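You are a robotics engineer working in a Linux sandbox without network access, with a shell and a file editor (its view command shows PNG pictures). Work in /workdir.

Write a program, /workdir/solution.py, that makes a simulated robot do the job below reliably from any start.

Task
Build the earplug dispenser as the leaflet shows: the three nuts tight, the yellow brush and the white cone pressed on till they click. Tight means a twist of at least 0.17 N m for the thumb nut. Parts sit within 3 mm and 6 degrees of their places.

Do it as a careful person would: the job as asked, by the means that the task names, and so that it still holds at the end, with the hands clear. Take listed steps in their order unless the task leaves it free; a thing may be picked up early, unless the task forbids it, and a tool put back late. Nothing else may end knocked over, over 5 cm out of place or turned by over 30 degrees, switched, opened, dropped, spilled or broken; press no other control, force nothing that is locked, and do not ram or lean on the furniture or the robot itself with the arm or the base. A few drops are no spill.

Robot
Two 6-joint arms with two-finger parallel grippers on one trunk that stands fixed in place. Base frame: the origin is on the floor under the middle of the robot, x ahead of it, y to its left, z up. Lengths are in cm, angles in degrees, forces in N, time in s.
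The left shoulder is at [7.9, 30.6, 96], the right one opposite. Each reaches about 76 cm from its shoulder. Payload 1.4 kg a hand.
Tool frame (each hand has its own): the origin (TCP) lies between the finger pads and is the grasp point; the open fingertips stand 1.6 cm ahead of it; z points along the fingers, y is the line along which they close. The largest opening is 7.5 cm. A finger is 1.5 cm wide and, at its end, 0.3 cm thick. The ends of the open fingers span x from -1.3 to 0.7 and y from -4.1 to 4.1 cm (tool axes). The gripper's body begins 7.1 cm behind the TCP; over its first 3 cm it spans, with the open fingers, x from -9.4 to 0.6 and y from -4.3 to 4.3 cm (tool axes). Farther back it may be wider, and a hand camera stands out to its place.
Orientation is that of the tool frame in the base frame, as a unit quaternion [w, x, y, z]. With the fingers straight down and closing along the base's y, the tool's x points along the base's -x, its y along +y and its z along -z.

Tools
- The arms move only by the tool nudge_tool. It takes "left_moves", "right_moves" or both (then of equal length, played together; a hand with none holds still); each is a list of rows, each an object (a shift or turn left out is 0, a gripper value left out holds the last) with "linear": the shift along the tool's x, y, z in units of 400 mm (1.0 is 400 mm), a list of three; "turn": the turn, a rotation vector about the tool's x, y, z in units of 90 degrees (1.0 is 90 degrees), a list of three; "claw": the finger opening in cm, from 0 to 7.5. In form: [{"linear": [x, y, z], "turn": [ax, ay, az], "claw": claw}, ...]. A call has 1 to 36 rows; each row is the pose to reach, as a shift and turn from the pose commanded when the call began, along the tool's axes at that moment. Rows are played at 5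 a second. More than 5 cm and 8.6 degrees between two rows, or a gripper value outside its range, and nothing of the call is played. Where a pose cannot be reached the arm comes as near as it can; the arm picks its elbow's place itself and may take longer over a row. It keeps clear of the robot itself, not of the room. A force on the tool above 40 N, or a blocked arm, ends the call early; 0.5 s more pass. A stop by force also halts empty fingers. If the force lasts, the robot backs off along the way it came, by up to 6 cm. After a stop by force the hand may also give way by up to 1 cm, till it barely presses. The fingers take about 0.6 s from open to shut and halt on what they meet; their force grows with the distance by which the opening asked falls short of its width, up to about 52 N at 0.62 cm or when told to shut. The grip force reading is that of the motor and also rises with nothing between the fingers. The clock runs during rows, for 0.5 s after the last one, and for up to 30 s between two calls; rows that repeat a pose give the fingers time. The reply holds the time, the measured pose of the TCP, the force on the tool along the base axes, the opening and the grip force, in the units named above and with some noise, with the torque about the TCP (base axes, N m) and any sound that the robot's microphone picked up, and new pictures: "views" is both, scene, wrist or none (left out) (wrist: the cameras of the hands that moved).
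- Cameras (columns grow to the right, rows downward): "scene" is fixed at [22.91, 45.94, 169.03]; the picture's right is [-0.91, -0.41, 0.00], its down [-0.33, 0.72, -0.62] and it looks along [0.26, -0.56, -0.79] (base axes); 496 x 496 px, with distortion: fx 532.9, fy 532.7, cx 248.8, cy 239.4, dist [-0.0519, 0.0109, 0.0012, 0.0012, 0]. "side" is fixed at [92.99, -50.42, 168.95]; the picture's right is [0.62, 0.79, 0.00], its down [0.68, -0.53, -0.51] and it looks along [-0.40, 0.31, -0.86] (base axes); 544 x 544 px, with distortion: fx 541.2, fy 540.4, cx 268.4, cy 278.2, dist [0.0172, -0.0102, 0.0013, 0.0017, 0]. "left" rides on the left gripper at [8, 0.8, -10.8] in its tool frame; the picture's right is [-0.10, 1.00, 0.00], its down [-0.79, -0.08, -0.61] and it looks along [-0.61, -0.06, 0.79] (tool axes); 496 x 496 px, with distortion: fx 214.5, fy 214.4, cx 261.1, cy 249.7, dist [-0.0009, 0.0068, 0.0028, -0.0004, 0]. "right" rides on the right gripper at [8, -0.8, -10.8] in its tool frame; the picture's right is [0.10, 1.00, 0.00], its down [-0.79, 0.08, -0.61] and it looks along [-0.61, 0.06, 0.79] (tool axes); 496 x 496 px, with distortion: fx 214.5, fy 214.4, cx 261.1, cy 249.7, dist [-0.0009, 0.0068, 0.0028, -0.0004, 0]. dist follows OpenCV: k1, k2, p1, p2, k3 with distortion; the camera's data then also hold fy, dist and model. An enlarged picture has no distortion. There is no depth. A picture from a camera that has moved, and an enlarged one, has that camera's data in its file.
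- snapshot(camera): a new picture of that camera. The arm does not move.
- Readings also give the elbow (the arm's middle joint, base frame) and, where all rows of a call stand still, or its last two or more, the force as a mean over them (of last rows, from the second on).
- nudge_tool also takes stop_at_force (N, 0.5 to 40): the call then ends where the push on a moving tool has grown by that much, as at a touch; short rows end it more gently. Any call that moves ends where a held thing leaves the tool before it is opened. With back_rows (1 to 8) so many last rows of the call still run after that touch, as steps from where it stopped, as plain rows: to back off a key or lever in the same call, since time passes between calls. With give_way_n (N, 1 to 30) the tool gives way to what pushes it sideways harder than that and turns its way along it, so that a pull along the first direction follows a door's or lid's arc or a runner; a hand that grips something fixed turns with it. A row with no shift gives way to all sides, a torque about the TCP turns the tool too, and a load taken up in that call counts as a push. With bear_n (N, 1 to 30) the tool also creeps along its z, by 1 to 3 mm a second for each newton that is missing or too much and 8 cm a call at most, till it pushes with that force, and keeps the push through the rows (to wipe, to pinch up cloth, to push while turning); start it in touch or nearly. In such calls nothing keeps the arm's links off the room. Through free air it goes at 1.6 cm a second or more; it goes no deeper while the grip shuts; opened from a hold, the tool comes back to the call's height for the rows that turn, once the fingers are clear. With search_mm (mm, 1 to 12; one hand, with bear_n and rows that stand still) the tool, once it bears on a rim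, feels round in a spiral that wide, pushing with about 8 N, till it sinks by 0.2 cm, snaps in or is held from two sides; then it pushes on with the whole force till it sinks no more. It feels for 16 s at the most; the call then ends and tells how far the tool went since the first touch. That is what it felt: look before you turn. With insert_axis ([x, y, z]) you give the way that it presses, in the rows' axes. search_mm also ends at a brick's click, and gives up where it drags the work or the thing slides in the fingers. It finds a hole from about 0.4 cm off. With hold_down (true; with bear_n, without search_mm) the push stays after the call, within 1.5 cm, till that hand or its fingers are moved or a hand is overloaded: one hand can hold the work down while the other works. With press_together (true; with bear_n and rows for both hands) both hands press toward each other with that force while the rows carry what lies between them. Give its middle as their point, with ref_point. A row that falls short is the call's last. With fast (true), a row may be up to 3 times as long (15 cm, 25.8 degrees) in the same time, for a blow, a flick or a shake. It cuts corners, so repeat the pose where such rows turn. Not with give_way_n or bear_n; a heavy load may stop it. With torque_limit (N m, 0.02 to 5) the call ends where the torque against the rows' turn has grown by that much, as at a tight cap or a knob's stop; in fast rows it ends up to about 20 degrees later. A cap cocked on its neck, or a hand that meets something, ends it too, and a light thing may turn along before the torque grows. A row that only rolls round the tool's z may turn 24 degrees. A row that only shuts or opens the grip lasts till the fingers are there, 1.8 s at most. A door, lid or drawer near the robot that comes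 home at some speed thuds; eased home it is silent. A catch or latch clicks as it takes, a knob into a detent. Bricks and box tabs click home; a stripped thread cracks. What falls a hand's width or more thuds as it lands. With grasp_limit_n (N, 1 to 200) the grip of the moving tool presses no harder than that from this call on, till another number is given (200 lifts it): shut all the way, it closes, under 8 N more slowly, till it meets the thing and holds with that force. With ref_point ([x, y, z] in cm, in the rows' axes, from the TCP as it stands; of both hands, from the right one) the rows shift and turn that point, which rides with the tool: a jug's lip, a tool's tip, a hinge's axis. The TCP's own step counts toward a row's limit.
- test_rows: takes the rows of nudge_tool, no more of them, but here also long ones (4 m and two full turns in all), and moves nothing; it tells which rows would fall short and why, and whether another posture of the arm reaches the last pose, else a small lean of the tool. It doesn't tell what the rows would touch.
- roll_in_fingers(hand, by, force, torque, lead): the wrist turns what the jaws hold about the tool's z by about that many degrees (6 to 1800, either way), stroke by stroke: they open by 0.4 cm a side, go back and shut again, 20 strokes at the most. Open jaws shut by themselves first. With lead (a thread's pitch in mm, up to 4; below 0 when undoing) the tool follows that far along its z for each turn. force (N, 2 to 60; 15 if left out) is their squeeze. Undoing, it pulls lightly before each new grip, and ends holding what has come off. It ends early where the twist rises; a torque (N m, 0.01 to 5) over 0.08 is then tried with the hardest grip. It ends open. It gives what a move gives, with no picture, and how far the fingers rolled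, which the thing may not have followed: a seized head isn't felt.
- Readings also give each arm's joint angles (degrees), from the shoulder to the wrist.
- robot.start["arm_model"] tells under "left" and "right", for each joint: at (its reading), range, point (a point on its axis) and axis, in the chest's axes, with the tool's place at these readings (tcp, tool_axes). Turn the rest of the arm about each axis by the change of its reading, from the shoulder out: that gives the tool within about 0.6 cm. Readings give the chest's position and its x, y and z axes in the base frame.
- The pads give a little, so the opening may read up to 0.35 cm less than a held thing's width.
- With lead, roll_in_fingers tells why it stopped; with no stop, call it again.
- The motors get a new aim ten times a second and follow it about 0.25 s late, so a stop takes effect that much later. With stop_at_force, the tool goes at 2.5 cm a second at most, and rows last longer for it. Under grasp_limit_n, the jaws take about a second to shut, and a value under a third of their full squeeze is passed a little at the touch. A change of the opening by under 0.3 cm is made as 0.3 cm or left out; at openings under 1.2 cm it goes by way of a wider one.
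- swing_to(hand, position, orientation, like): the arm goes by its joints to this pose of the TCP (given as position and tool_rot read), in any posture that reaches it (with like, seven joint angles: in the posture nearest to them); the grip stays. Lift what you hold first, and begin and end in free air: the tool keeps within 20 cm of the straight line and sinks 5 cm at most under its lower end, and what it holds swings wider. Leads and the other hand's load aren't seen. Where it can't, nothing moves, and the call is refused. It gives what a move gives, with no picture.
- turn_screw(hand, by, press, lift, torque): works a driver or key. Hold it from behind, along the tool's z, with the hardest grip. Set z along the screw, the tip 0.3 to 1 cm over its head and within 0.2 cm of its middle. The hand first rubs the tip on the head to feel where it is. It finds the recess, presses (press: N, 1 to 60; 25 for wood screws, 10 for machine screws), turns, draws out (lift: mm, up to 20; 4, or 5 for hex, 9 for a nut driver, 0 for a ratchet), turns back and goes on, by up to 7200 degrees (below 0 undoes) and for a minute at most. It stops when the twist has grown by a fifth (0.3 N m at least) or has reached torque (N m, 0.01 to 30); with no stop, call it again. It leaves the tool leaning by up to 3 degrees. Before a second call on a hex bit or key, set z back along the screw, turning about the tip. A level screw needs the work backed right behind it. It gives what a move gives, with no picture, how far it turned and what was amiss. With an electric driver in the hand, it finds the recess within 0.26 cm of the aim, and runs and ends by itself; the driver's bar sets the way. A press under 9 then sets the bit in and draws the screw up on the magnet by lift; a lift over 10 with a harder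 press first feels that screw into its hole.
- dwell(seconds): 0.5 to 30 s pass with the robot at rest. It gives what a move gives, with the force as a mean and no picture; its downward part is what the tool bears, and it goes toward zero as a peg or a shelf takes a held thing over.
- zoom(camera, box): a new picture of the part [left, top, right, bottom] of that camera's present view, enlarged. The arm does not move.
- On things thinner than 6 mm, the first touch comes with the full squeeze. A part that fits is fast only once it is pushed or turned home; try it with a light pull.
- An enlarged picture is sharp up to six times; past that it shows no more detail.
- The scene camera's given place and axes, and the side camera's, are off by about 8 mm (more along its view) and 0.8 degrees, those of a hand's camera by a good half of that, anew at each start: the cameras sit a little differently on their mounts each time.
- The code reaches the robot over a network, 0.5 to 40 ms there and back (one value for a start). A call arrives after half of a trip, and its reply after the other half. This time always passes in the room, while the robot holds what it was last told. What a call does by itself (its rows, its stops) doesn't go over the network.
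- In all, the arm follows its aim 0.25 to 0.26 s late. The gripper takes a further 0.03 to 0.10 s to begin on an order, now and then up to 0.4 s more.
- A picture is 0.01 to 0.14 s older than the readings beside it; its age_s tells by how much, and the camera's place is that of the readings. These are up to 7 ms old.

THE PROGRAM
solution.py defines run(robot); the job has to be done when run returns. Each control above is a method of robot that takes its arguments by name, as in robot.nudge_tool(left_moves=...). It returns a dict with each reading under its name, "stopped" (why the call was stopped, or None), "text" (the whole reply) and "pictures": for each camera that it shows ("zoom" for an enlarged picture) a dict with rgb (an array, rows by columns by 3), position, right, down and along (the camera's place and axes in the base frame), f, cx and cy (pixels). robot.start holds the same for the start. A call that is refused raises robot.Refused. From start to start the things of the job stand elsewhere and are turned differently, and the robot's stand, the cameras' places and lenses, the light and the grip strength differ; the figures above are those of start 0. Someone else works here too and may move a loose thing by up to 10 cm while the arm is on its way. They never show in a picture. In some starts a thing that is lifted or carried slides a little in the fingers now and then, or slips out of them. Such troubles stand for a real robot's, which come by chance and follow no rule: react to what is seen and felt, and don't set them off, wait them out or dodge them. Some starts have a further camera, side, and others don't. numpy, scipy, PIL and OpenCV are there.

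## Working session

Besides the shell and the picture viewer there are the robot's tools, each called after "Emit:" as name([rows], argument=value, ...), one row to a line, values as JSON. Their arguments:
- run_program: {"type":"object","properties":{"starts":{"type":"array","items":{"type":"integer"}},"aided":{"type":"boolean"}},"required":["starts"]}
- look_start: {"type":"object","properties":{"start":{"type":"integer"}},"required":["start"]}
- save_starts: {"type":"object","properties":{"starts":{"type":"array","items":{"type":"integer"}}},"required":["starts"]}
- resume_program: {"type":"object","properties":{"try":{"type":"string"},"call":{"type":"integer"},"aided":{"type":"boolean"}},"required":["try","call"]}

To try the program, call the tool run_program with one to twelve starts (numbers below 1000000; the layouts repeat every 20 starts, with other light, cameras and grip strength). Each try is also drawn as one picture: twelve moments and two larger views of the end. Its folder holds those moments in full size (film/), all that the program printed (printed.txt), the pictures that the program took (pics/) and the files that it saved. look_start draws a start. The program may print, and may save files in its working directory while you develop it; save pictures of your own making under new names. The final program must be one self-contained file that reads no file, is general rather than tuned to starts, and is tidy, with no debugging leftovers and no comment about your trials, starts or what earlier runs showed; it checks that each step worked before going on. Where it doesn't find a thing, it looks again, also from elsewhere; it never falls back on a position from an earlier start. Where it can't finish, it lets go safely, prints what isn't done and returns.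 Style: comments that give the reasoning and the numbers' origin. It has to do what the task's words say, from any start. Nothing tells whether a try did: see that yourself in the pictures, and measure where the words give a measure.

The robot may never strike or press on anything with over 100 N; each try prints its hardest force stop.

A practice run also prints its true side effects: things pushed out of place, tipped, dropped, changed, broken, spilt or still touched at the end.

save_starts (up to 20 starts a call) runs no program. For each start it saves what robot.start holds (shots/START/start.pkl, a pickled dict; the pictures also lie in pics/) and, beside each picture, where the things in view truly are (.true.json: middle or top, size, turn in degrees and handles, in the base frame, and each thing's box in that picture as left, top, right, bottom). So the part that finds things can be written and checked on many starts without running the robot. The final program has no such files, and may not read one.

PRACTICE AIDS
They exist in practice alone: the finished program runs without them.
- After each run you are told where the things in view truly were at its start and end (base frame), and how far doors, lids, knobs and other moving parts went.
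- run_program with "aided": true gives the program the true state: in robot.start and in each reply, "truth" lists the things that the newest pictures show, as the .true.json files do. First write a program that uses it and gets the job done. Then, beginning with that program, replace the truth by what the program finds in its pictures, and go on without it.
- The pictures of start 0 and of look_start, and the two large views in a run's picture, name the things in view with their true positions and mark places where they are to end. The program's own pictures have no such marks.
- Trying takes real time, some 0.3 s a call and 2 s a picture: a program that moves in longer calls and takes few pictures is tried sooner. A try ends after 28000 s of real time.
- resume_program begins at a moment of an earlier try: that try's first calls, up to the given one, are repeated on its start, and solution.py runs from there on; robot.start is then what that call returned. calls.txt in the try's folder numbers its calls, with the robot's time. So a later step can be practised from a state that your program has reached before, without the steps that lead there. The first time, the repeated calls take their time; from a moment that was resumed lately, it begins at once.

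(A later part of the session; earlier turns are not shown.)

```bash
cd /workdir && ls -la . src dev runs | head -120
```

```text
.:
total 76
drwxr-xr-x  8 agent agent  4096 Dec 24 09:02 .
drwxr-xr-x 22 root  root   4096 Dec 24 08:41 ..
drwxr-xr-x  3 agent agent  4096 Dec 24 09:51 dev
drwxr-xr-x  2 agent agent  4096 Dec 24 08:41 pics
drwxr-xr-x 37 agent agent  4096 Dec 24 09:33 runs
drwxr-xr-x 42 agent agent  4096 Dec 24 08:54 shots
-rw-r--r--  1 agent agent 37941 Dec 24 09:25 solution.py
drwxr-xr-x  2 agent agent  4096 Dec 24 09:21 src
drwxr-xr-x  3 agent agent  4096 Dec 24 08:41 start0

dev:
total 732
drwxr-xr-x 3 agent agent   4096 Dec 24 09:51 .
drwxr-xr-x 8 agent agent   4096 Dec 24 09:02 ..
-rw-r--r-- 1 agent agent    397 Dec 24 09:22 build.py
-rw-r--r-- 1 agent agent   2417 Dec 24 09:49 bundle.py
-rw-r--r-- 1 agent agent   3017 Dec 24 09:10 cal1.py
-rw-r--r-- 1 agent agent   1084 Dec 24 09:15 cal2.py
-rw-r--r-- 1 agent agent  36331 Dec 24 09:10 cal_0.pkl
-rw-r--r-- 1 agent agent  39040 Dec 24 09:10 cal_20.pkl
-rw-r--r-- 1 agent agent  38139 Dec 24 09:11 cal_41.pkl
-rw-r--r-- 1 agent agent  39040 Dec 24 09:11 cal_62.pkl
-rw-r--r-- 1 agent agent   3265 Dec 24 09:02 dims.py
-rw-r--r-- 1 agent agent   4308 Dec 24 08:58 exp.py
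-rw-r--r-- 1 agent agent   1781 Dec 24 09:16 fing1.py
-rw-r--r-- 1 agent agent   7106 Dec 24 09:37 fing2.pkl
-rw-r--r-- 1 agent agent   3211 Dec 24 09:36 fing2.py
-rw-r--r-- 1 agent agent   3242 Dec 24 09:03 fit1.pkl
-rw-r--r-- 1 agent agent   3671 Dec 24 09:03 fit1.py
-rw-r--r-- 1 agent agent   2134 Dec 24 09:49 fit2.py
-rw-r--r-- 1 agent agent   1684 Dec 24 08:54 kin0.py
-rw-r--r-- 1 agent agent   1648 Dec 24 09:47 load.py
-rw-r--r-- 1 agent agent   1670 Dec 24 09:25 m_survey.py
-rw-r--r-- 1 agent agent   1224 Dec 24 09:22 rec.py
drwxr-xr-x 2 agent agent   4096 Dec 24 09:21 src_old1
-rw-r--r-- 1 agent agent    568 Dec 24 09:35 sv.py
-rw-r--r-- 1 agent agent 472496 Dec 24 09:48 sv2.pkl
-rw-r--r-- 1 agent agent   1938 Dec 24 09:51 sv2.py
-rw-r--r-- 1 agent agent   2175 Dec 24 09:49 sv3.py
-rw-r--r-- 1 agent agent    506 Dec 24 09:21 t_board.py
-rw-r--r-- 1 agent agent    894 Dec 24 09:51 t_hunt.py
-rw-r--r-- 1 agent agent    614 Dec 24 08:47 util.py
-rw-r--r-- 1 agent agent   1066 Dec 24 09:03 wr1.py

runs:
total 148
drwxr-xr-x 37 agent agent 4096 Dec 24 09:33 .
drwxr-xr-x  8 agent agent 4096 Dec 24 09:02 ..
drwxr-xr-x  4 agent agent 4096 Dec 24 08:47 002_start0
drwxr-xr-x  4 agent agent 4096 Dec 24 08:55 004_start0
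drwxr-xr-x  4 agent agent 4096 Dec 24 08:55 004_start20
drwxr-xr-x  4 agent agent 4096 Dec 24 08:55 004_start40
drwxr-xr-x  4 agent agent 4096 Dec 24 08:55 004_start60
drwxr-xr-x  4 agent agent 4096 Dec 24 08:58 005_start0
drwxr-xr-x  4 agent agent 4096 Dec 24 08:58 005_start20
drwxr-xr-x  4 agent agent 4096 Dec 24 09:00 006_start0
drwxr-xr-x  4 agent agent 4096 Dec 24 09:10 007_start0
drwxr-xr-x  4 agent agent 4096 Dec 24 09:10 007_start20
drwxr-xr-x  4 agent agent 4096 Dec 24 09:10 007_start41
drwxr-xr-x  4 agent agent 4096 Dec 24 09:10 007_start62
drwxr-xr-x  4 agent agent 4096 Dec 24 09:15 008_start20
drwxr-xr-x  3 agent agent 4096 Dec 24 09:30 009_start100
drwxr-xr-x  3 agent agent 4096 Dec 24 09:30 009_start106
drwxr-xr-x  3 agent agent 4096 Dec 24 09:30 010_start0
drwxr-xr-x  3 agent agent 4096 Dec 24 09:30 010_start1
drwxr-xr-x  3 agent agent 4096 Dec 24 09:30 010_start10
drwxr-xr-x  3 agent agent 4096 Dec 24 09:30 010_start11
drwxr-xr-x  3 agent agent 4096 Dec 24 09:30 010_start2
drwxr-xr-x  3 agent agent 4096 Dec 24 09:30 010_start3
drwxr-xr-x  3 agent agent 4096 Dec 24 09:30 010_start4
drwxr-xr-x  3 agent agent 4096 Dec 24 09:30 010_start5
drwxr-xr-x  3 agent agent 4096 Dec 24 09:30 010_start6
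drwxr-xr-x  3 agent agent 4096 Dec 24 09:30 010_start7
drwxr-xr-x  3 agent agent 4096 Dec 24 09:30 010_start8
drwxr-xr-x  3 agent agent 4096 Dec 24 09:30 010_start9
drwxr-xr-x  3 agent agent 4096 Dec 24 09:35 011_start12
drwxr-xr-x  3 agent agent 4096 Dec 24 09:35 011_start13
drwxr-xr-x  3 agent agent 4096 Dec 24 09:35 011_start14
drwxr-xr-x  3 agent agent 4096 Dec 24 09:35 011_start15
drwxr-xr-x  3 agent agent 4096 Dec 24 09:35 011_start16
drwxr-xr-x  3 agent agent 4096 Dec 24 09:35 011_start17
drwxr-xr-x  3 agent agent 4096 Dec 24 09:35 011_start18
drwxr-xr-x  3 agent agent 4096 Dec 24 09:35 011_start19

src:
total 64
drwxr-xr-x 2 agent agent  4096 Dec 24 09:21 .
drwxr-xr-x 8 agent agent  4096 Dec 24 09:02 ..
-rw-r--r-- 1 agent agent 10851 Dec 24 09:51 a_geom.py
-rw-r--r-- 1 agent agent  5665 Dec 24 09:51 b_parts.py
-rw-r--r-- 1 agent agent 10772 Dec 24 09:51 c_vision.py
-rw-r--r-- 1 agent agent 11871 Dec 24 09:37 d_arm.py
-rw-r--r-- 1 agent agent 10194 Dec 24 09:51 e_find.py
```

```bash
cd /workdir && cat src/a_geom.py src/b_parts.py
```

```text
from functools import lru_cache
from itertools import product

import cv2
import numpy as np
from scipy.ndimage import maximum_filter
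from scipy.spatial import ConvexHull
from scipy.spatial.transform import Rotation

cv2.setNumThreads(1)
norm, inv = np.linalg.norm, np.linalg.inv
UP = np.array([0.0, 0.0, 1.0])


# ---------------------------------------------------------------- poses (4 x 4, cm)

def rot(vector):
    """Rotation matrix of a rotation vector in degrees."""
    return cv2.Rodrigues(np.radians(np.asarray(vector, float)))[0]


def rotvec(R):
    """Rotation vector, in degrees, of a rotation matrix."""
    return Rotation.from_matrix(R).as_rotvec(degrees=True)


def pose(p=(0, 0, 0), R=None):
    T = np.eye(4)
    T[:3, 3] = p
    if R is not None:
        T[:3, :3] = R
    return T


def apply(T, points):
    return np.asarray(points, float) @ T[:3, :3].T + T[:3, 3]


def moved(T, shift=(0, 0, 0), turn=(0, 0, 0)):
    """T shifted, and turned about its own origin, along the outer axes."""
    return pose(T[:3, 3] + shift, rot(turn) @ T[:3, :3])


def difference(A, B):
    """The shift and turn for which moved(B, ...) gives A."""
    return np.r_[A[:3, 3] - B[:3, 3], rotvec(A[:3, :3] @ B[:3, :3].T)]


def unit(v):
    v = np.asarray(v, float)
    return v / np.maximum(norm(v, axis=-1, keepdims=True), 1e-12)


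def angle(a, b):
    return np.degrees(np.arccos(np.clip(unit(a) @ unit(b), -1, 1)))


def swing(a, b):
    """The shortest rotation that takes direction a to direction b."""
    axis = np.cross(a, b)
    if norm(axis) < 1e-9:
        axis = np.cross(a, (0.6, 0.8, 0.0))
    return rot(unit(axis) * angle(a, b))


def heading(degrees):
    return np.array([np.cos(np.radians(degrees)), np.sin(np.radians(degrees)), 0.0])


def poses(places, rotations):
    """Many poses at once."""
    T = np.zeros(np.broadcast_shapes(np.shape(places)[:-1], np.shape(rotations)[:-2]) + (4, 4))
    T[..., :3, :3], T[..., :3, 3], T[..., 3, 3] = rotations, places, 1
    return T


def spaced(points, count):
    """So many of the points, as far apart as they come."""
    chosen, gap = [0], np.inf
    while len(chosen) < count:
        gap = np.minimum(gap, norm(points - points[chosen[-1]], axis=1))
        chosen.append(gap.argmax())
    return points[chosen]


# ---------------------------------------------------------------- solids
# A solid lists points along its edges: place, tangent and the outward normals of the two
# faces that meet there. Seen from an eye, an edge shows where exactly one of its faces is
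# turned to the eye (an outline), or both are and they meet sharply (a crease).

CREASE_COS = np.cos(np.radians(38))


def showing_edges(table, eye):
    points, first, second = table[:, 0], table[:, 2], table[:, 3]
    sight = eye - points
    a, b = (sight * first).sum(1) > 0, (sight * second).sum(1) > 0
    return table[(a != b) | (a & b & ((first * second).sum(1) < CREASE_COS))]


class Lathe:
    """A turned solid about an upright axis. Its profile of (radius, height) runs up the outside."""

    def __init__(self, profile, at=(0, 0), step=0.15):
        self.a = np.array(profile, float)
        self.b = np.roll(self.a, -1, 0)
        self.at, self.step = np.array([at[0], at[1], 0.0]), step
        run = unit(self.b - self.a)
        self.normals = np.c_[run[:, 1], -run[:, 0]]
        rings = []
        for (r, z), after, before in zip(self.a, self.normals, np.roll(self.normals, 1, 0)):
            if r > 0:
                t = np.linspace(0, 2 * np.pi, max(16, int(2 * np.pi * r / step)), endpoint=False)
                out = np.c_[np.cos(t), np.sin(t), 0 * t]
                rings.append(np.stack([self.at + out * r + UP * z, np.cross(UP, out),
                                       out * before[0] + UP * before[1], out * after[0] + UP * after[1]], 1))
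        self.table = np.concatenate(rings)
        faces = (self.a[:, 0] > 0) | (self.b[:, 0] > 0)
        self.a, self.b, self.normals = self.a[faces], self.b[faces], self.normals[faces]

    def edges(self, eye):
        found = [showing_edges(self.table, eye)]
        x, y, height = eye - self.at
        for a, b, (nr, nz) in zip(self.a, self.b, self.normals):
            if abs(nr) < 0.05 or norm(b - a) < self.step:
                continue
            # The flank's outline lies where its normal stands square to the line of sight.
            c = (nr * a[0] - nz * (height - a[1])) / (nr * max(np.hypot(x, y), 1e-6))
            if abs(c) < 1:
                count = int(norm(b - a) / self.step)
                rz = a + (b - a) * ((np.arange(count) + 0.5) / count)[:, None]
                for side in (-1, 1):
                    out = heading(np.degrees(np.arctan2(y, x) + side * np.arccos(c)))
                    rows = np.empty((count, 4, 3))
                    rows[:, 0] = self.at + rz[:, :1] * out + rz[:, 1:] * UP
                    rows[:, 1] = UP * nr - out * nz
                    rows[:, 2:] = out * nr + UP * nz
                    found.append(rows)
        return np.concatenate(found)

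    def hides(self, points, eye):
        p, d = points - self.at, eye - points
        pp, pd, dd = [(u[:, :2] * v[:, :2]).sum(1)[:, None] for u, v in ((p, p), (p, d), (d, d))]
        z, dz = p[:, 2:], d[:, 2:] + 1e-12
        flat = np.abs(self.normals[:, 0]) < 1e-6
        a, b = self.a[flat], self.b[flat]
        t = (a[:, 1] - z) / dz
        rr = pp + 2 * t * pd + t * t * dd
        hit = ((t > 0) & (t < 1) & ((rr - a[:, 0] ** 2) * (rr - b[:, 0] ** 2) < 0)).any(1)
        a, b = self.a[~flat], self.b[~flat]
        slope = (b[:, 0] - a[:, 0]) / (b[:, 1] - a[:, 1])
        r, dr = a[:, 0] + slope * (z - a[:, 1]), slope * dz
        qa, qb, qc = dd - dr * dr + 1e-12, pd - r * dr, pp - r * r
        square = qb * qb - qa * qc
        for side in (-1, 1):
            t = (side * np.sqrt(np.abs(square)) - qb) / qa
            level = z + t * dz
            hit |= ((square > 0) & (t > 0) & (t < 1) & ((level - a[:, 1]) * (level - b[:, 1]) < 0)).any(1)
        return hit

    def distance(self, points):
        """Distance from the surface, below zero inside."""
        p = points - self.at
        rz = np.c_[np.hypot(p[:, 0], p[:, 1]), p[:, 2]][:, None]
        run = self.b - self.a
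        t = np.clip(((rz - self.a) * run).sum(2) / (run * run).sum(1), 0, 1)
        gap = norm(rz - self.a - t[..., None] * run, axis=2).min(1)
        s = (rz[..., 1] - self.a[:, 1]) / (run[:, 1] + 1e-12)
        crossings = ((s >= 0) & (s < 1) & (self.a[:, 0] + s * run[:, 0] > rz[..., 0])).sum(1)
        return np.where(crossings % 2, -gap, gap)


class Hull:
    """The convex hull of some corners, with upright through holes (x, y, radius)."""

    def __init__(self, corners, holes=(), step=0.3):
        corners = np.asarray(corners, float)
        hull = ConvexHull(corners)
        self.planes = np.unique(hull.equations.round(6), axis=0)
        self.holes = holes
        rows = []
        for i, (face, neighbours) in enumerate(zip(hull.simplices, hull.neighbors)):
            for k, j in enumerate(neighbours):
                first, second = hull.equations[i, :3], hull.equations[j, :3]
                if j > i and first @ second < 0.9999:
                    a, b = corners[np.sort(np.delete(face, k))]
                    count = int(norm(b - a) / step) + 1
                    rows += [(a + (b - a) * (n + 0.5) / count, unit(b - a), first, second) for n in range(count)]
        for x, y, r in holes:
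            for out in map(heading, np.arange(0, 360, 15 if r < 0.6 else 10)):
                for z, face in ((corners[:, 2].min(), -UP), (corners[:, 2].max(), UP)):
                    rows.append(((x, y, z) + out * r, (-out[1], out[0], 0), -out, face))
        self.table = np.array(rows)

    def edges(self, eye):
        return showing_edges(self.table, eye)

    def hides(self, points, eye):
        d = eye - points
        rate = d @ self.planes[:, :3].T + 1e-12
        t = -(points @ self.planes[:, :3].T + self.planes[:, 3]) / rate
        enter = np.where(rate < 0, t, 0).max(1).clip(0, None)
        leave = np.where(rate > 0, t, 1).min(1).clip(None, 1)
        hit = enter < leave
        for x, y, r in self.holes:
            ends = [norm(points[:, :2] + s[:, None] * d[:, :2] - (x, y), axis=1) for s in (enter, leave)]
            hit &= np.maximum(*ends) > r
        return hit

    def distance(self, points):
        """A lower bound of the distance from the surface, below zero inside."""
        gap = (points @ self.planes[:, :3].T + self.planes[:, 3]).max(1)
        for x, y, r in self.holes:
            gap = np.maximum(gap, r - norm(points[:, :2] - (x, y), axis=1))
        return gap


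def box(x, y, z, step=0.3):
    return Hull([(a, b, c) for a in x for b in y for c in z], step=step)


def slab(discs, z, holes=(), facets=16):
    """A plate whose outline is stretched round some discs (x, y, radius)."""
    outline = [(x, y, 0) + r * heading(a) for x, y, r in discs for a in np.arange(facets) * 360 / facets]
    return Hull([p + UP * level for p in outline for level in z], holes)


def pipe(inner, outer, z, at=(0, 0), step=0.15):
    return Lathe([(inner, z[0]), (outer, z[0]), (outer, z[1]), (inner, z[1])], at, step)


class Shape:
    """Some solids in one frame."""

    def __init__(self, *solids, clear=False):
        self.solids, self.clear = solids, clear
        self.points = np.concatenate([s.table[:, 0] for s in solids])
        self.balls = []
        for s in solids:
            middle = (s.table[:, 0].min(0) + s.table[:, 0].max(0)) / 2
            self.balls.append((middle, norm(s.table[:, 0] - middle, axis=1).max() + 0.3))

    def edges(self, eye):
        return np.concatenate([s.edges(eye) for s in self.solids])

    def hides(self, points, eye):
        hidden = np.zeros(len(points), bool)
        sight = unit(points - eye)
        for solid, (middle, radius) in zip(self.solids, self.balls):
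            to = middle - eye
            near = ~hidden & (to @ to - (sight @ to) ** 2 < radius ** 2)
            if near.any():
                hidden[near] = solid.hides(points[near], eye)
        return hidden

    def distance(self, points, cap=3.0):
        gap = np.full(len(points), cap)
        for solid, (middle, radius) in zip(self.solids, self.balls):
            near = norm(points - middle, axis=1) < radius + cap
            if near.any():
                gap[near] = np.minimum(gap[near], solid.distance(points[near]))
        return gap


class Body:
    """A shape at a pose."""

    def __init__(self, name, shape, T):
        self.name, self.shape, self.T = name, shape, T

    def hides(self, points, eye):
        back = inv(self.T)
        return self.shape.hides(apply(back, points), apply(back, eye))

    def distance(self, points):
        return self.shape.distance(apply(inv(self.T), points))


# ---------------------------------------------------------------- the kit
# Sizes (cm) were fitted to enlarged pictures. The world frame has its origin on the board's
# top, under the axle of the finished dispenser; x points to the leaflet and z up. A part's own
# frame has its origin under its axis, and stands as the part does in the dispenser.

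TABLE = -1.1
BOARD_X, BOARD_Y = (-19.48, 10.42), (-37.95, 37.95)
BASE_X, BASE_Y = (-9.9, 8.5), (-8.97, 8.97)
RODS = [(6.6, 0.0), (-2.2, 6.2), (-2.2, -6.2)]
BASE_TOP, ROD_TOP = 0.8, 11.08
OUTLET, SLOT, BRUSH_HOLE = (-2.7, 0.0), (-8.1, 5.5), (1.29, -2.37)
PLATE = [(x, y, 1.3) for x, y in RODS] + [(-2.6, 0, 2.16)]
ROD_HOLES = [(x, y, 0.355) for x, y in RODS]

BOARD = Shape(box(BOARD_X, BOARD_Y, (-0.82, 0), 0.8))
BASE = Shape(slab([(x, y, 1.57) for x in (-8.33, 6.93) for y in (-7.4, 7.4)], (0, BASE_TOP)),
             *[Lathe([(0, BASE_TOP), (0.28, BASE_TOP), (0.28, ROD_TOP - 0.1), (0.18, ROD_TOP), (0, ROD_TOP)], at)
               for at in RODS],
             pipe(2.15, 2.45, (BASE_TOP, 1.1), OUTLET, 0.3),
             box((-8.65, -7.55), (2.2, 8.8), (BASE_TOP, 1.8)))
HOLDERS = Shape(box((-16.7, -15.3), (2.2, 8.8), (0, 0.9)), pipe(0.5, 1.09, (0, 0.8), (-16, -5)))
PEGS = Shape(pipe(0, 1.0, (0, 0.8), (-7, 32.5)), pipe(0, 0.52, (0.8, 1.25), (-7, 32.5)),
             *[pipe(0, 0.26, (0, 1.0), at) for y in (0, 1, 2) for at in ((-10.5, -13.5 - 5 * y), (-15.5, 23 + 5.5 * y))])


def bush(bore, outer, height):
    """A sleeve with a chamfer at both ends of its bore."""
    return Shape(Lathe([(bore, 0.1), (bore + 0.1, 0), (outer, 0), (outer, height), (bore + 0.1, height), (bore, height - 0.1)]))


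class Kind:
    """A sort of part.

    colour: bounds on brightness, redness and yellowness (see View.tint).
    rests: the tilts at which it can lie on level ground.
    spins: after how many degrees about its axis it looks the same (0: it is round)."""

    def __init__(self, name, shape, colour, rests, spins=0, count=1):
        self.name, self.shape, self.rests, self.spins, self.count = name, shape, rests, spins, count
        self.colour = np.array(colour, float)
        self.height = shape.points[:, 2].max()
        self.middle = UP * self.height / 2
        self.radius = norm(shape.points[:, :2], axis=1).max()
        self.size = norm(shape.points - self.middle, axis=1).max()
        self.corners = spaced(shape.points[ConvexHull(shape.points).vertices], 32)


ANY, DARK, PALE = [(-9, 9)] * 3, [(-9, -0.7), (-0.35, 0.1), (-0.6, -0.1)], [(-0.7, 0.9), (-0.3, 0), (-0.55, -0.15)]
YELLOW, ORANGE = [(-1.6, 0.9), (-0.25, 0.25), (0.2, 9)], [(-1.6, 0.3), (0.3, 9), (0.1, 9)]
TEAL = [(-1.3, 0.3), (-9, -0.6), (-0.7, 0)]

CUP = Kind("cup", Shape(Lathe([(0, 0), (2.02, 0), (2.4, 2.6), (2.22, 2.6), (1.85, 0.25), (0, 0.25)], step=0.25)),
           ORANGE, (0, 82, 180))
LONG = Kind("long sleeve", bush(0.35, 0.8, 4.5), ANY, (0, 90), count=3)
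AXLE = Kind("axle plate", Shape(slab(PLATE, (0, 0.5), ROD_HOLES + [(*OUTLET, 1.0)], 24),
                                Lathe([(0, 0.5), (0.59, 0.5), (0.59, 3.77), (0.46, 3.9), (0, 3.9)])), PALE, (0,), 360)
SHORT = Kind("short sleeve", bush(0.35, 0.8, 3.0), DARK, (0, 90), count=3)
RING = Kind("glide ring", bush(0.66, 1.3, 0.6), DARK, (0,))
WHEEL = Kind("wheel", Shape(slab([(0, 0, 5.15)], (0, 2.2), [(*2.7 * heading(a)[:2], 0.84) for a in (0, 90, 180, 270)], 40),
                            Lathe([(0, 2.2), (1.095, 2.2), (1.095, 4.66), (0.95, 4.8), (0, 4.8)])), ORANGE, (0,), 90)
COLLAR = Kind("collar plate",
              Shape(slab(PLATE, (0, 0.5), ROD_HOLES + [(0, 0, 1.21), (1.29, 2.37, 0.84), (*BRUSH_HOLE, 0.45)], 24),
                    Lathe([(4.08, 0.5), (4.39, 0.5), (4.39, 1.7), (4.2, 1.7), (4.08, 1.58)], step=0.3)), TEAL, (0,), 360)
NUT = Kind("thumb nut", Shape(Lathe([(0.3, 0), (0.7, 0), (0.7, 0.6), (1.2, 0.6), (1.2, 1.6), (0.3, 1.6)])),
           YELLOW, (0, 50, 90, 180), count=3)
CONE = Kind("cone", Shape(Lathe([(0, 1.0), (1.12, 1.0), (1.12, 0.1), (1.22, 0), (1.5, 0), (1.5, 1.6), (0.4, 3.3), (0, 3.3)])),
            PALE, (0, 90, 118))
BRUSH = Kind("brush", Shape(Lathe([(0, 0), (0.3, 0), (0.4, 0.1), (0.4, 0.5), (0.65, 0.5), (0.65, 2.3), (0, 2.3)])),
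             YELLOW, (0, 90, 180))
CARD = Kind("card", Shape(box((-0.15, 0.15), (-2.8, 2.8), (0, 4.2))), ANY, (0,), 180)
TUBE = Kind("tube", Shape(pipe(3.8, 4.0, (0, 8), step=0.3), clear=True), ANY, (0,))
LID = Kind("lid", Shape(Lathe([(0, 0), (3.6, 0), (3.6, 0.8), (4.2, 0.8), (4.2, 1.2), (1, 1.4), (1, 3), (0, 3)], step=0.25)),
           TEAL, (0, 155))
KINDS = [CUP, LONG, AXLE, SHORT, RING, WHEEL, COLLAR, NUT, CONE, BRUSH, CARD, TUBE, LID]

# The big parts have their own places on the board. They help to tell the board from afar.
LAID = {AXLE: (0, 19, 0), COLLAR: (0, -18.5, 0), WHEEL: (4, 32, 0), CUP: (-14.5, 15, 0), CARD: (-16, 5.5, 0),
        RING: (-7, 32.5, 0.8)}
COLOURS = {"board": (215, 165, 100), "base": (95, 85, 85), "axle plate": (250, 235, 215), "wheel": (215, 100, 25),
           "collar plate": (35, 130, 120), "cup": (200, 100, 35)}


class Part(Body):
    def __init__(self, kind, T):
        super().__init__(kind.name, kind.shape, T)
        self.kind = kind

    @property
    def middle(self):
        return apply(self.T, self.kind.middle)


def within(points, xs, ys, margin=0.0):
    x, y = points[..., 0], points[..., 1]
    return (x > xs[0] - margin) & (x < xs[1] + margin) & (y > ys[0] - margin) & (y < ys[1] + margin)


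def ground(points):
    """The height of the table, the board or the base under these points."""
    return np.where(within(points, BASE_X, BASE_Y), BASE_TOP, np.where(within(points, BOARD_X, BOARD_Y), 0, TABLE))
```

```bash
cd /workdir && cat src/c_vision.py
```

```text
# ---------------------------------------------------------------- pictures and edge fitting

def camera_pose(picture):
    u, _, v = np.linalg.svd(np.c_[picture["right"], picture["down"], picture["along"]])
    return pose(picture["position"], u @ v)


class Camera:
    """Where a camera stood, and what of the robot was in its way. All pictures from there share it."""

    def __init__(self, T, blockers=()):
        self.T, self.blockers = T, list(blockers)


class View:
    """An enlarged picture, which has no distortion."""

    def __init__(self, picture, camera):
        self.camera = camera
        self.f, self.centre = picture["f"], np.array([picture["cx"], picture["cy"]]) - 0.5
        self.rgb = np.ascontiguousarray(picture["rgb"])
        self.size = np.array(self.rgb.shape[1::-1])
        # The root evens out the contrast of edges between dark and between bright things.
        self.tone = cv2.GaussianBlur(16 * np.sqrt(self.rgb.astype(np.float32) + 12), (0, 0), 0.8)
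        self.responses = {}

    def project(self, points):
        local = apply(inv(self.camera.T), points)
        depth = np.maximum(local[..., 2], 1e-3)
        return self.centre + self.f * local[..., :2] / depth[..., None], depth

    def inside(self, pixels, border=3):
        return ((pixels >= border) & (pixels < self.size - 1 - border)).all(-1)

    def ray(self, pixel):
        return self.camera.T[:3, :3] @ unit(np.r_[(pixel - self.centre) / self.f, 1])

    def response(self, shrink):
        """For eight directions, from 0 to 1: how clearly an edge runs across it at each pixel."""
        if shrink not in self.responses:
            small = cv2.resize(self.tone, None, fx=1 / shrink, fy=1 / shrink, interpolation=cv2.INTER_AREA)
            gx, gy = cv2.Sobel(small, -1, 1, 0) / 8, cv2.Sobel(small, -1, 0, 1) / 8
            slope = np.array([norm(gx * np.float32(c) + gy * np.float32(s), axis=2)
                              for c, s, _ in map(heading, np.arange(8) * 22.5)])
            along = np.roll(slope, 4, 0)
            self.responses[shrink] = np.clip(slope - 1.5 * along - 0.4, 0, None) / (slope + 3)
        return self.responses[shrink]

    def smoothed(self, shrink):
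        if -shrink not in self.responses:
            self.responses[-shrink] = np.array([cv2.GaussianBlur(m, (0, 0), 0.6) for m in self.response(shrink)])
        return self.responses[-shrink]


def stitched(tiles):
    """One view made of overlapping tiles from one camera."""
    f = tiles[0].f
    centre = np.max([tile.centre * f / tile.f for tile in tiles], 0) - 3
    size = tuple(np.max([centre + (tile.size - tile.centre) * f / tile.f for tile in tiles], 0).astype(int) - 3)
    total = 0
    for tile in tiles:
        ramp = np.minimum(np.arange(tile.size[0]), np.arange(tile.size[0])[::-1]).clip(0.1, 60)
        weighted = (np.dstack([tile.rgb, np.ones(tile.size)]) * np.outer(ramp, ramp)[..., None]).astype(np.float32)
        total = total + cv2.warpAffine(weighted, np.c_[np.eye(2) * f / tile.f, centre - tile.centre * f / tile.f], size)
    rgb = np.round(total[..., :3] / (total[..., 3:] + 1e-9)).astype(np.uint8)
    return View({"rgb": rgb, "f": f, "cx": centre[0] + 0.5, "cy": centre[1] + 0.5}, tiles[0].camera)


def sample(image, pixels):
    pixels = pixels.astype(np.float32)
    return cv2.remap(image, pixels[..., 0], pixels[..., 1], cv2.INTER_LINEAR, borderMode=cv2.BORDER_REPLICATE)


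def seen_edges(eye, body, others=()):
    """Points and tangents, in the body's own frame, of those edges that show from the eye."""
    local_eye = apply(inv(body.T), eye)
    rows = body.shape.edges(local_eye)
    lifted = rows[:, 0] + 0.02 * unit(rows[:, 2] + rows[:, 3])
    if not body.shape.clear:
        keep = ~body.shape.hides(lifted, local_eye)
        rows, lifted = rows[keep], lifted[keep]
    lifted = apply(body.T, lifted)
    lifted += 0.12 * unit(eye - lifted)
    for other in others:
        if other is not body and not other.shape.clear and len(rows):
            keep = ~other.hides(lifted, eye)
            rows, lifted = rows[keep], lifted[keep]
    return rows[:, :2]


def drawn(view, T, edges):
    """The edges of a body at T in a view: points, pixels, normals in the picture, depths."""
    points = apply(T, edges[:, 0])
    pixels, depth = view.project(points)
    run = unit(view.project(points + 0.01 * edges[:, 1] @ T[:3, :3].T)[0] - pixels)
    keep = view.inside(pixels) & (depth > 1)
    return points[keep], pixels[keep], np.c_[-run[keep, 1], run[keep, 0]], depth[keep]


def edge_offsets(view, pixels, normals, reach):
    """How far along each normal the likeliest edge lies, and how clear it is (0: there is none)."""
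    steps = np.arange(-int(reach) - 2, int(reach) + 3)
    line = pixels[:, None] + steps[:, None] * normals[:, None]
    side = 1.5 * np.c_[normals[:, 1], -normals[:, 0]][:, None]
    left, middle, right = [sample(view.tone, line + k * side) for k in (-1, 0, 1)]
    profile = (left + middle + right) / 3
    slope = norm(profile[:, 2:] - profile[:, :-2], axis=2) / 2
    along = norm(right - left, axis=2)[:, 2:-2] / 3
    a, b, c = slope[:, :-2], slope[:, 1:-1], slope[:, 2:]
    clear = np.where((b >= a) & (b > c) & (b > 1.2) & (b > 1.5 * along), b / (b + 4), 0)
    offset = steps[2:-2] + 0.5 * (a - c) / np.minimum(a - 2 * b + c, -1e-6)
    best = (clear * np.exp(-(steps[2:-2] / reach) ** 2)).argmax(1)
    rows = np.arange(len(best))
    return np.where(clear[rows, best] > 0, offset[rows, best], 0), clear[rows, best]


def direction_bins(normals):
    return np.round(np.arctan2(normals[:, 1], normals[:, 0]) * 8 / np.pi).astype(int) % 8


def pixel_rates(view, points, pixels, normals, depth):
    """How many pixels an edge moves along its normal for each cm that its point moves."""
    inward = -(normals * (pixels - view.centre)).sum(1)
    return (np.c_[normals * view.f, inward] / depth[:, None]) @ view.camera.T[:3, :3].T


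def doubt(shift, turn):
    """The covariance of a pose that may be off by so many cm and degrees."""
    return np.diag(np.r_[np.broadcast_to(shift, 3), np.broadcast_to(turn, 3)] ** 2.0)


class Free:
    """Bodies or cameras that a fit may move as one, with the covariance of their pose."""

    def __init__(self, members, spread, about=None):
        self.members = members
        self.start = self.T = members[0].T if about is None else about
        self.prior, self.spread, self.stiffness = spread, spread, inv(spread)

    def move(self, step):
        new = moved(self.T, step[:3], step[3:])
        for member in self.members:
            member.T = new @ inv(self.T) @ member.T
        self.T = new

    def rates(self, view, body, points, pixels_per_cm):
        """How far edges of a body move in a view for each cm and degree that this free moves."""
        sign = (body in self.members) - (view.camera in self.members)
        return sign * np.c_[pixels_per_cm, np.radians(np.cross(points - self.T[:3, 3], pixels_per_cm))]


def outlines(pairs, others):
    """For each camera and body among pairs of a view and a body: the edges that show."""
    return {(camera, body): seen_edges(camera.T[:3, 3], body, others + camera.blockers)
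            for camera, body in {(view.camera, body) for view, body in pairs}}


def search(pairs, free, others, seed, shrinks=(8, 4, 4, 2, 2), count=1200):
    """Move the free to the best of many poses drawn from its covariance, ever closer round the good ones."""
    rng, edges, tracks = np.random.default_rng(seed), outlines(pairs, others), []
    for view, body in pairs:
        rows = edges[view.camera, body]
        points, pixels, normals, depth = drawn(view, body.T, rows[::len(rows) // 150 + 1])
        flow = [free.rates(view, body, points, pixel_rates(view, points, pixels, 0 * pixels + way, depth))
                for way in np.eye(2)]
        tracks.append((view, pixels, np.stack(flow, 1), direction_bins(normals)))
    best, scale = np.zeros((1, 6)), 1.3
    for shrink in shrinks:
        steps = best[np.arange(count) % len(best)]
        steps[len(best):] += scale * rng.normal(size=(count - len(best), 6)) @ np.linalg.cholesky(free.prior).T
        scores = np.zeros(count)
        for view, pixels, flow, bins in tracks:
            maps = np.pad(view.response(shrink), ((0, 0), (1, 1), (1, 1)))
            u, v = ((pixels[..., None] + flow @ steps.T + 0.5) / shrink + 1).astype(int).transpose(1, 0, 2)
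            scores += maps[bins[:, None], v.clip(0, maps.shape[1] - 1), u.clip(0, maps.shape[2] - 1)].sum(0)
        best, scale = steps[np.argsort(-scores)[:15]], scale * 0.5
    free.move(best[0])


def fit(pairs, free, others, reaches=(8, 5, 3, 2, 2)):
    """Move the free till the bodies' edges lie on the views' edges (robust Gauss-Newton).

    Gives the share of the edge points that found an edge, and their number."""
    found = count = 0
    for turn, reach in enumerate(reaches):
        if turn in (0, len(reaches) - 2):
            edges = outlines(pairs, others)
        rows = [np.zeros((0, 9))]
        for view, body in pairs:
            points, pixels, normals, depth = drawn(view, body.T, edges[view.camera, body])
            if len(points):
                # An edge is known to about 0.4 px, a shape to about 0.1 mm.
                rows.append(np.c_[free.rates(view, body, points, pixel_rates(view, points, pixels, normals, depth)),
                                  np.transpose(edge_offsets(view, pixels, normals, reach)),
                                  np.hypot(0.4, 0.01 * view.f / depth)])
        J, (offset, clear, noise) = np.concatenate(rows)[:, :6], np.concatenate(rows)[:, 6:].T
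        pull, step = free.stiffness @ difference(free.start, free.T), np.zeros(6)
        for width in (1.0, 0.5, 0.35, 0.35):
            # Neighbouring points err alike, so only one in four counts.
            w = clear / noise ** 2 / 4 / (1 + ((offset - J @ step) / max(width * reach, 1.0)) ** 2) ** 2
            free.spread = inv(J.T @ (J * w[:, None]) + free.stiffness)
            step = free.spread @ (J.T @ (w * offset) + pull)
        free.move(step)
        found, count = ((clear > 0) & (np.abs(offset - J @ step) < 2.5 * noise)).sum(), len(offset)
    return found / max(count, 1), count


def locate(pairs, free, others, enough, tries=4):
    """Search and fit, anew till that share of the edge points has found an edge. Gives the best share."""
    results = []
    for seed in range(tries):
        free.move(difference(free.start, free.T))
        search(pairs, free, others, seed)
        results.append((fit(pairs, free, others)[0], free.T, free.spread))
        if results[-1][0] >= enough:
            break
    share, T, free.spread = max(results, key=lambda result: result[0])
    free.move(difference(T, free.T))
    return share
```

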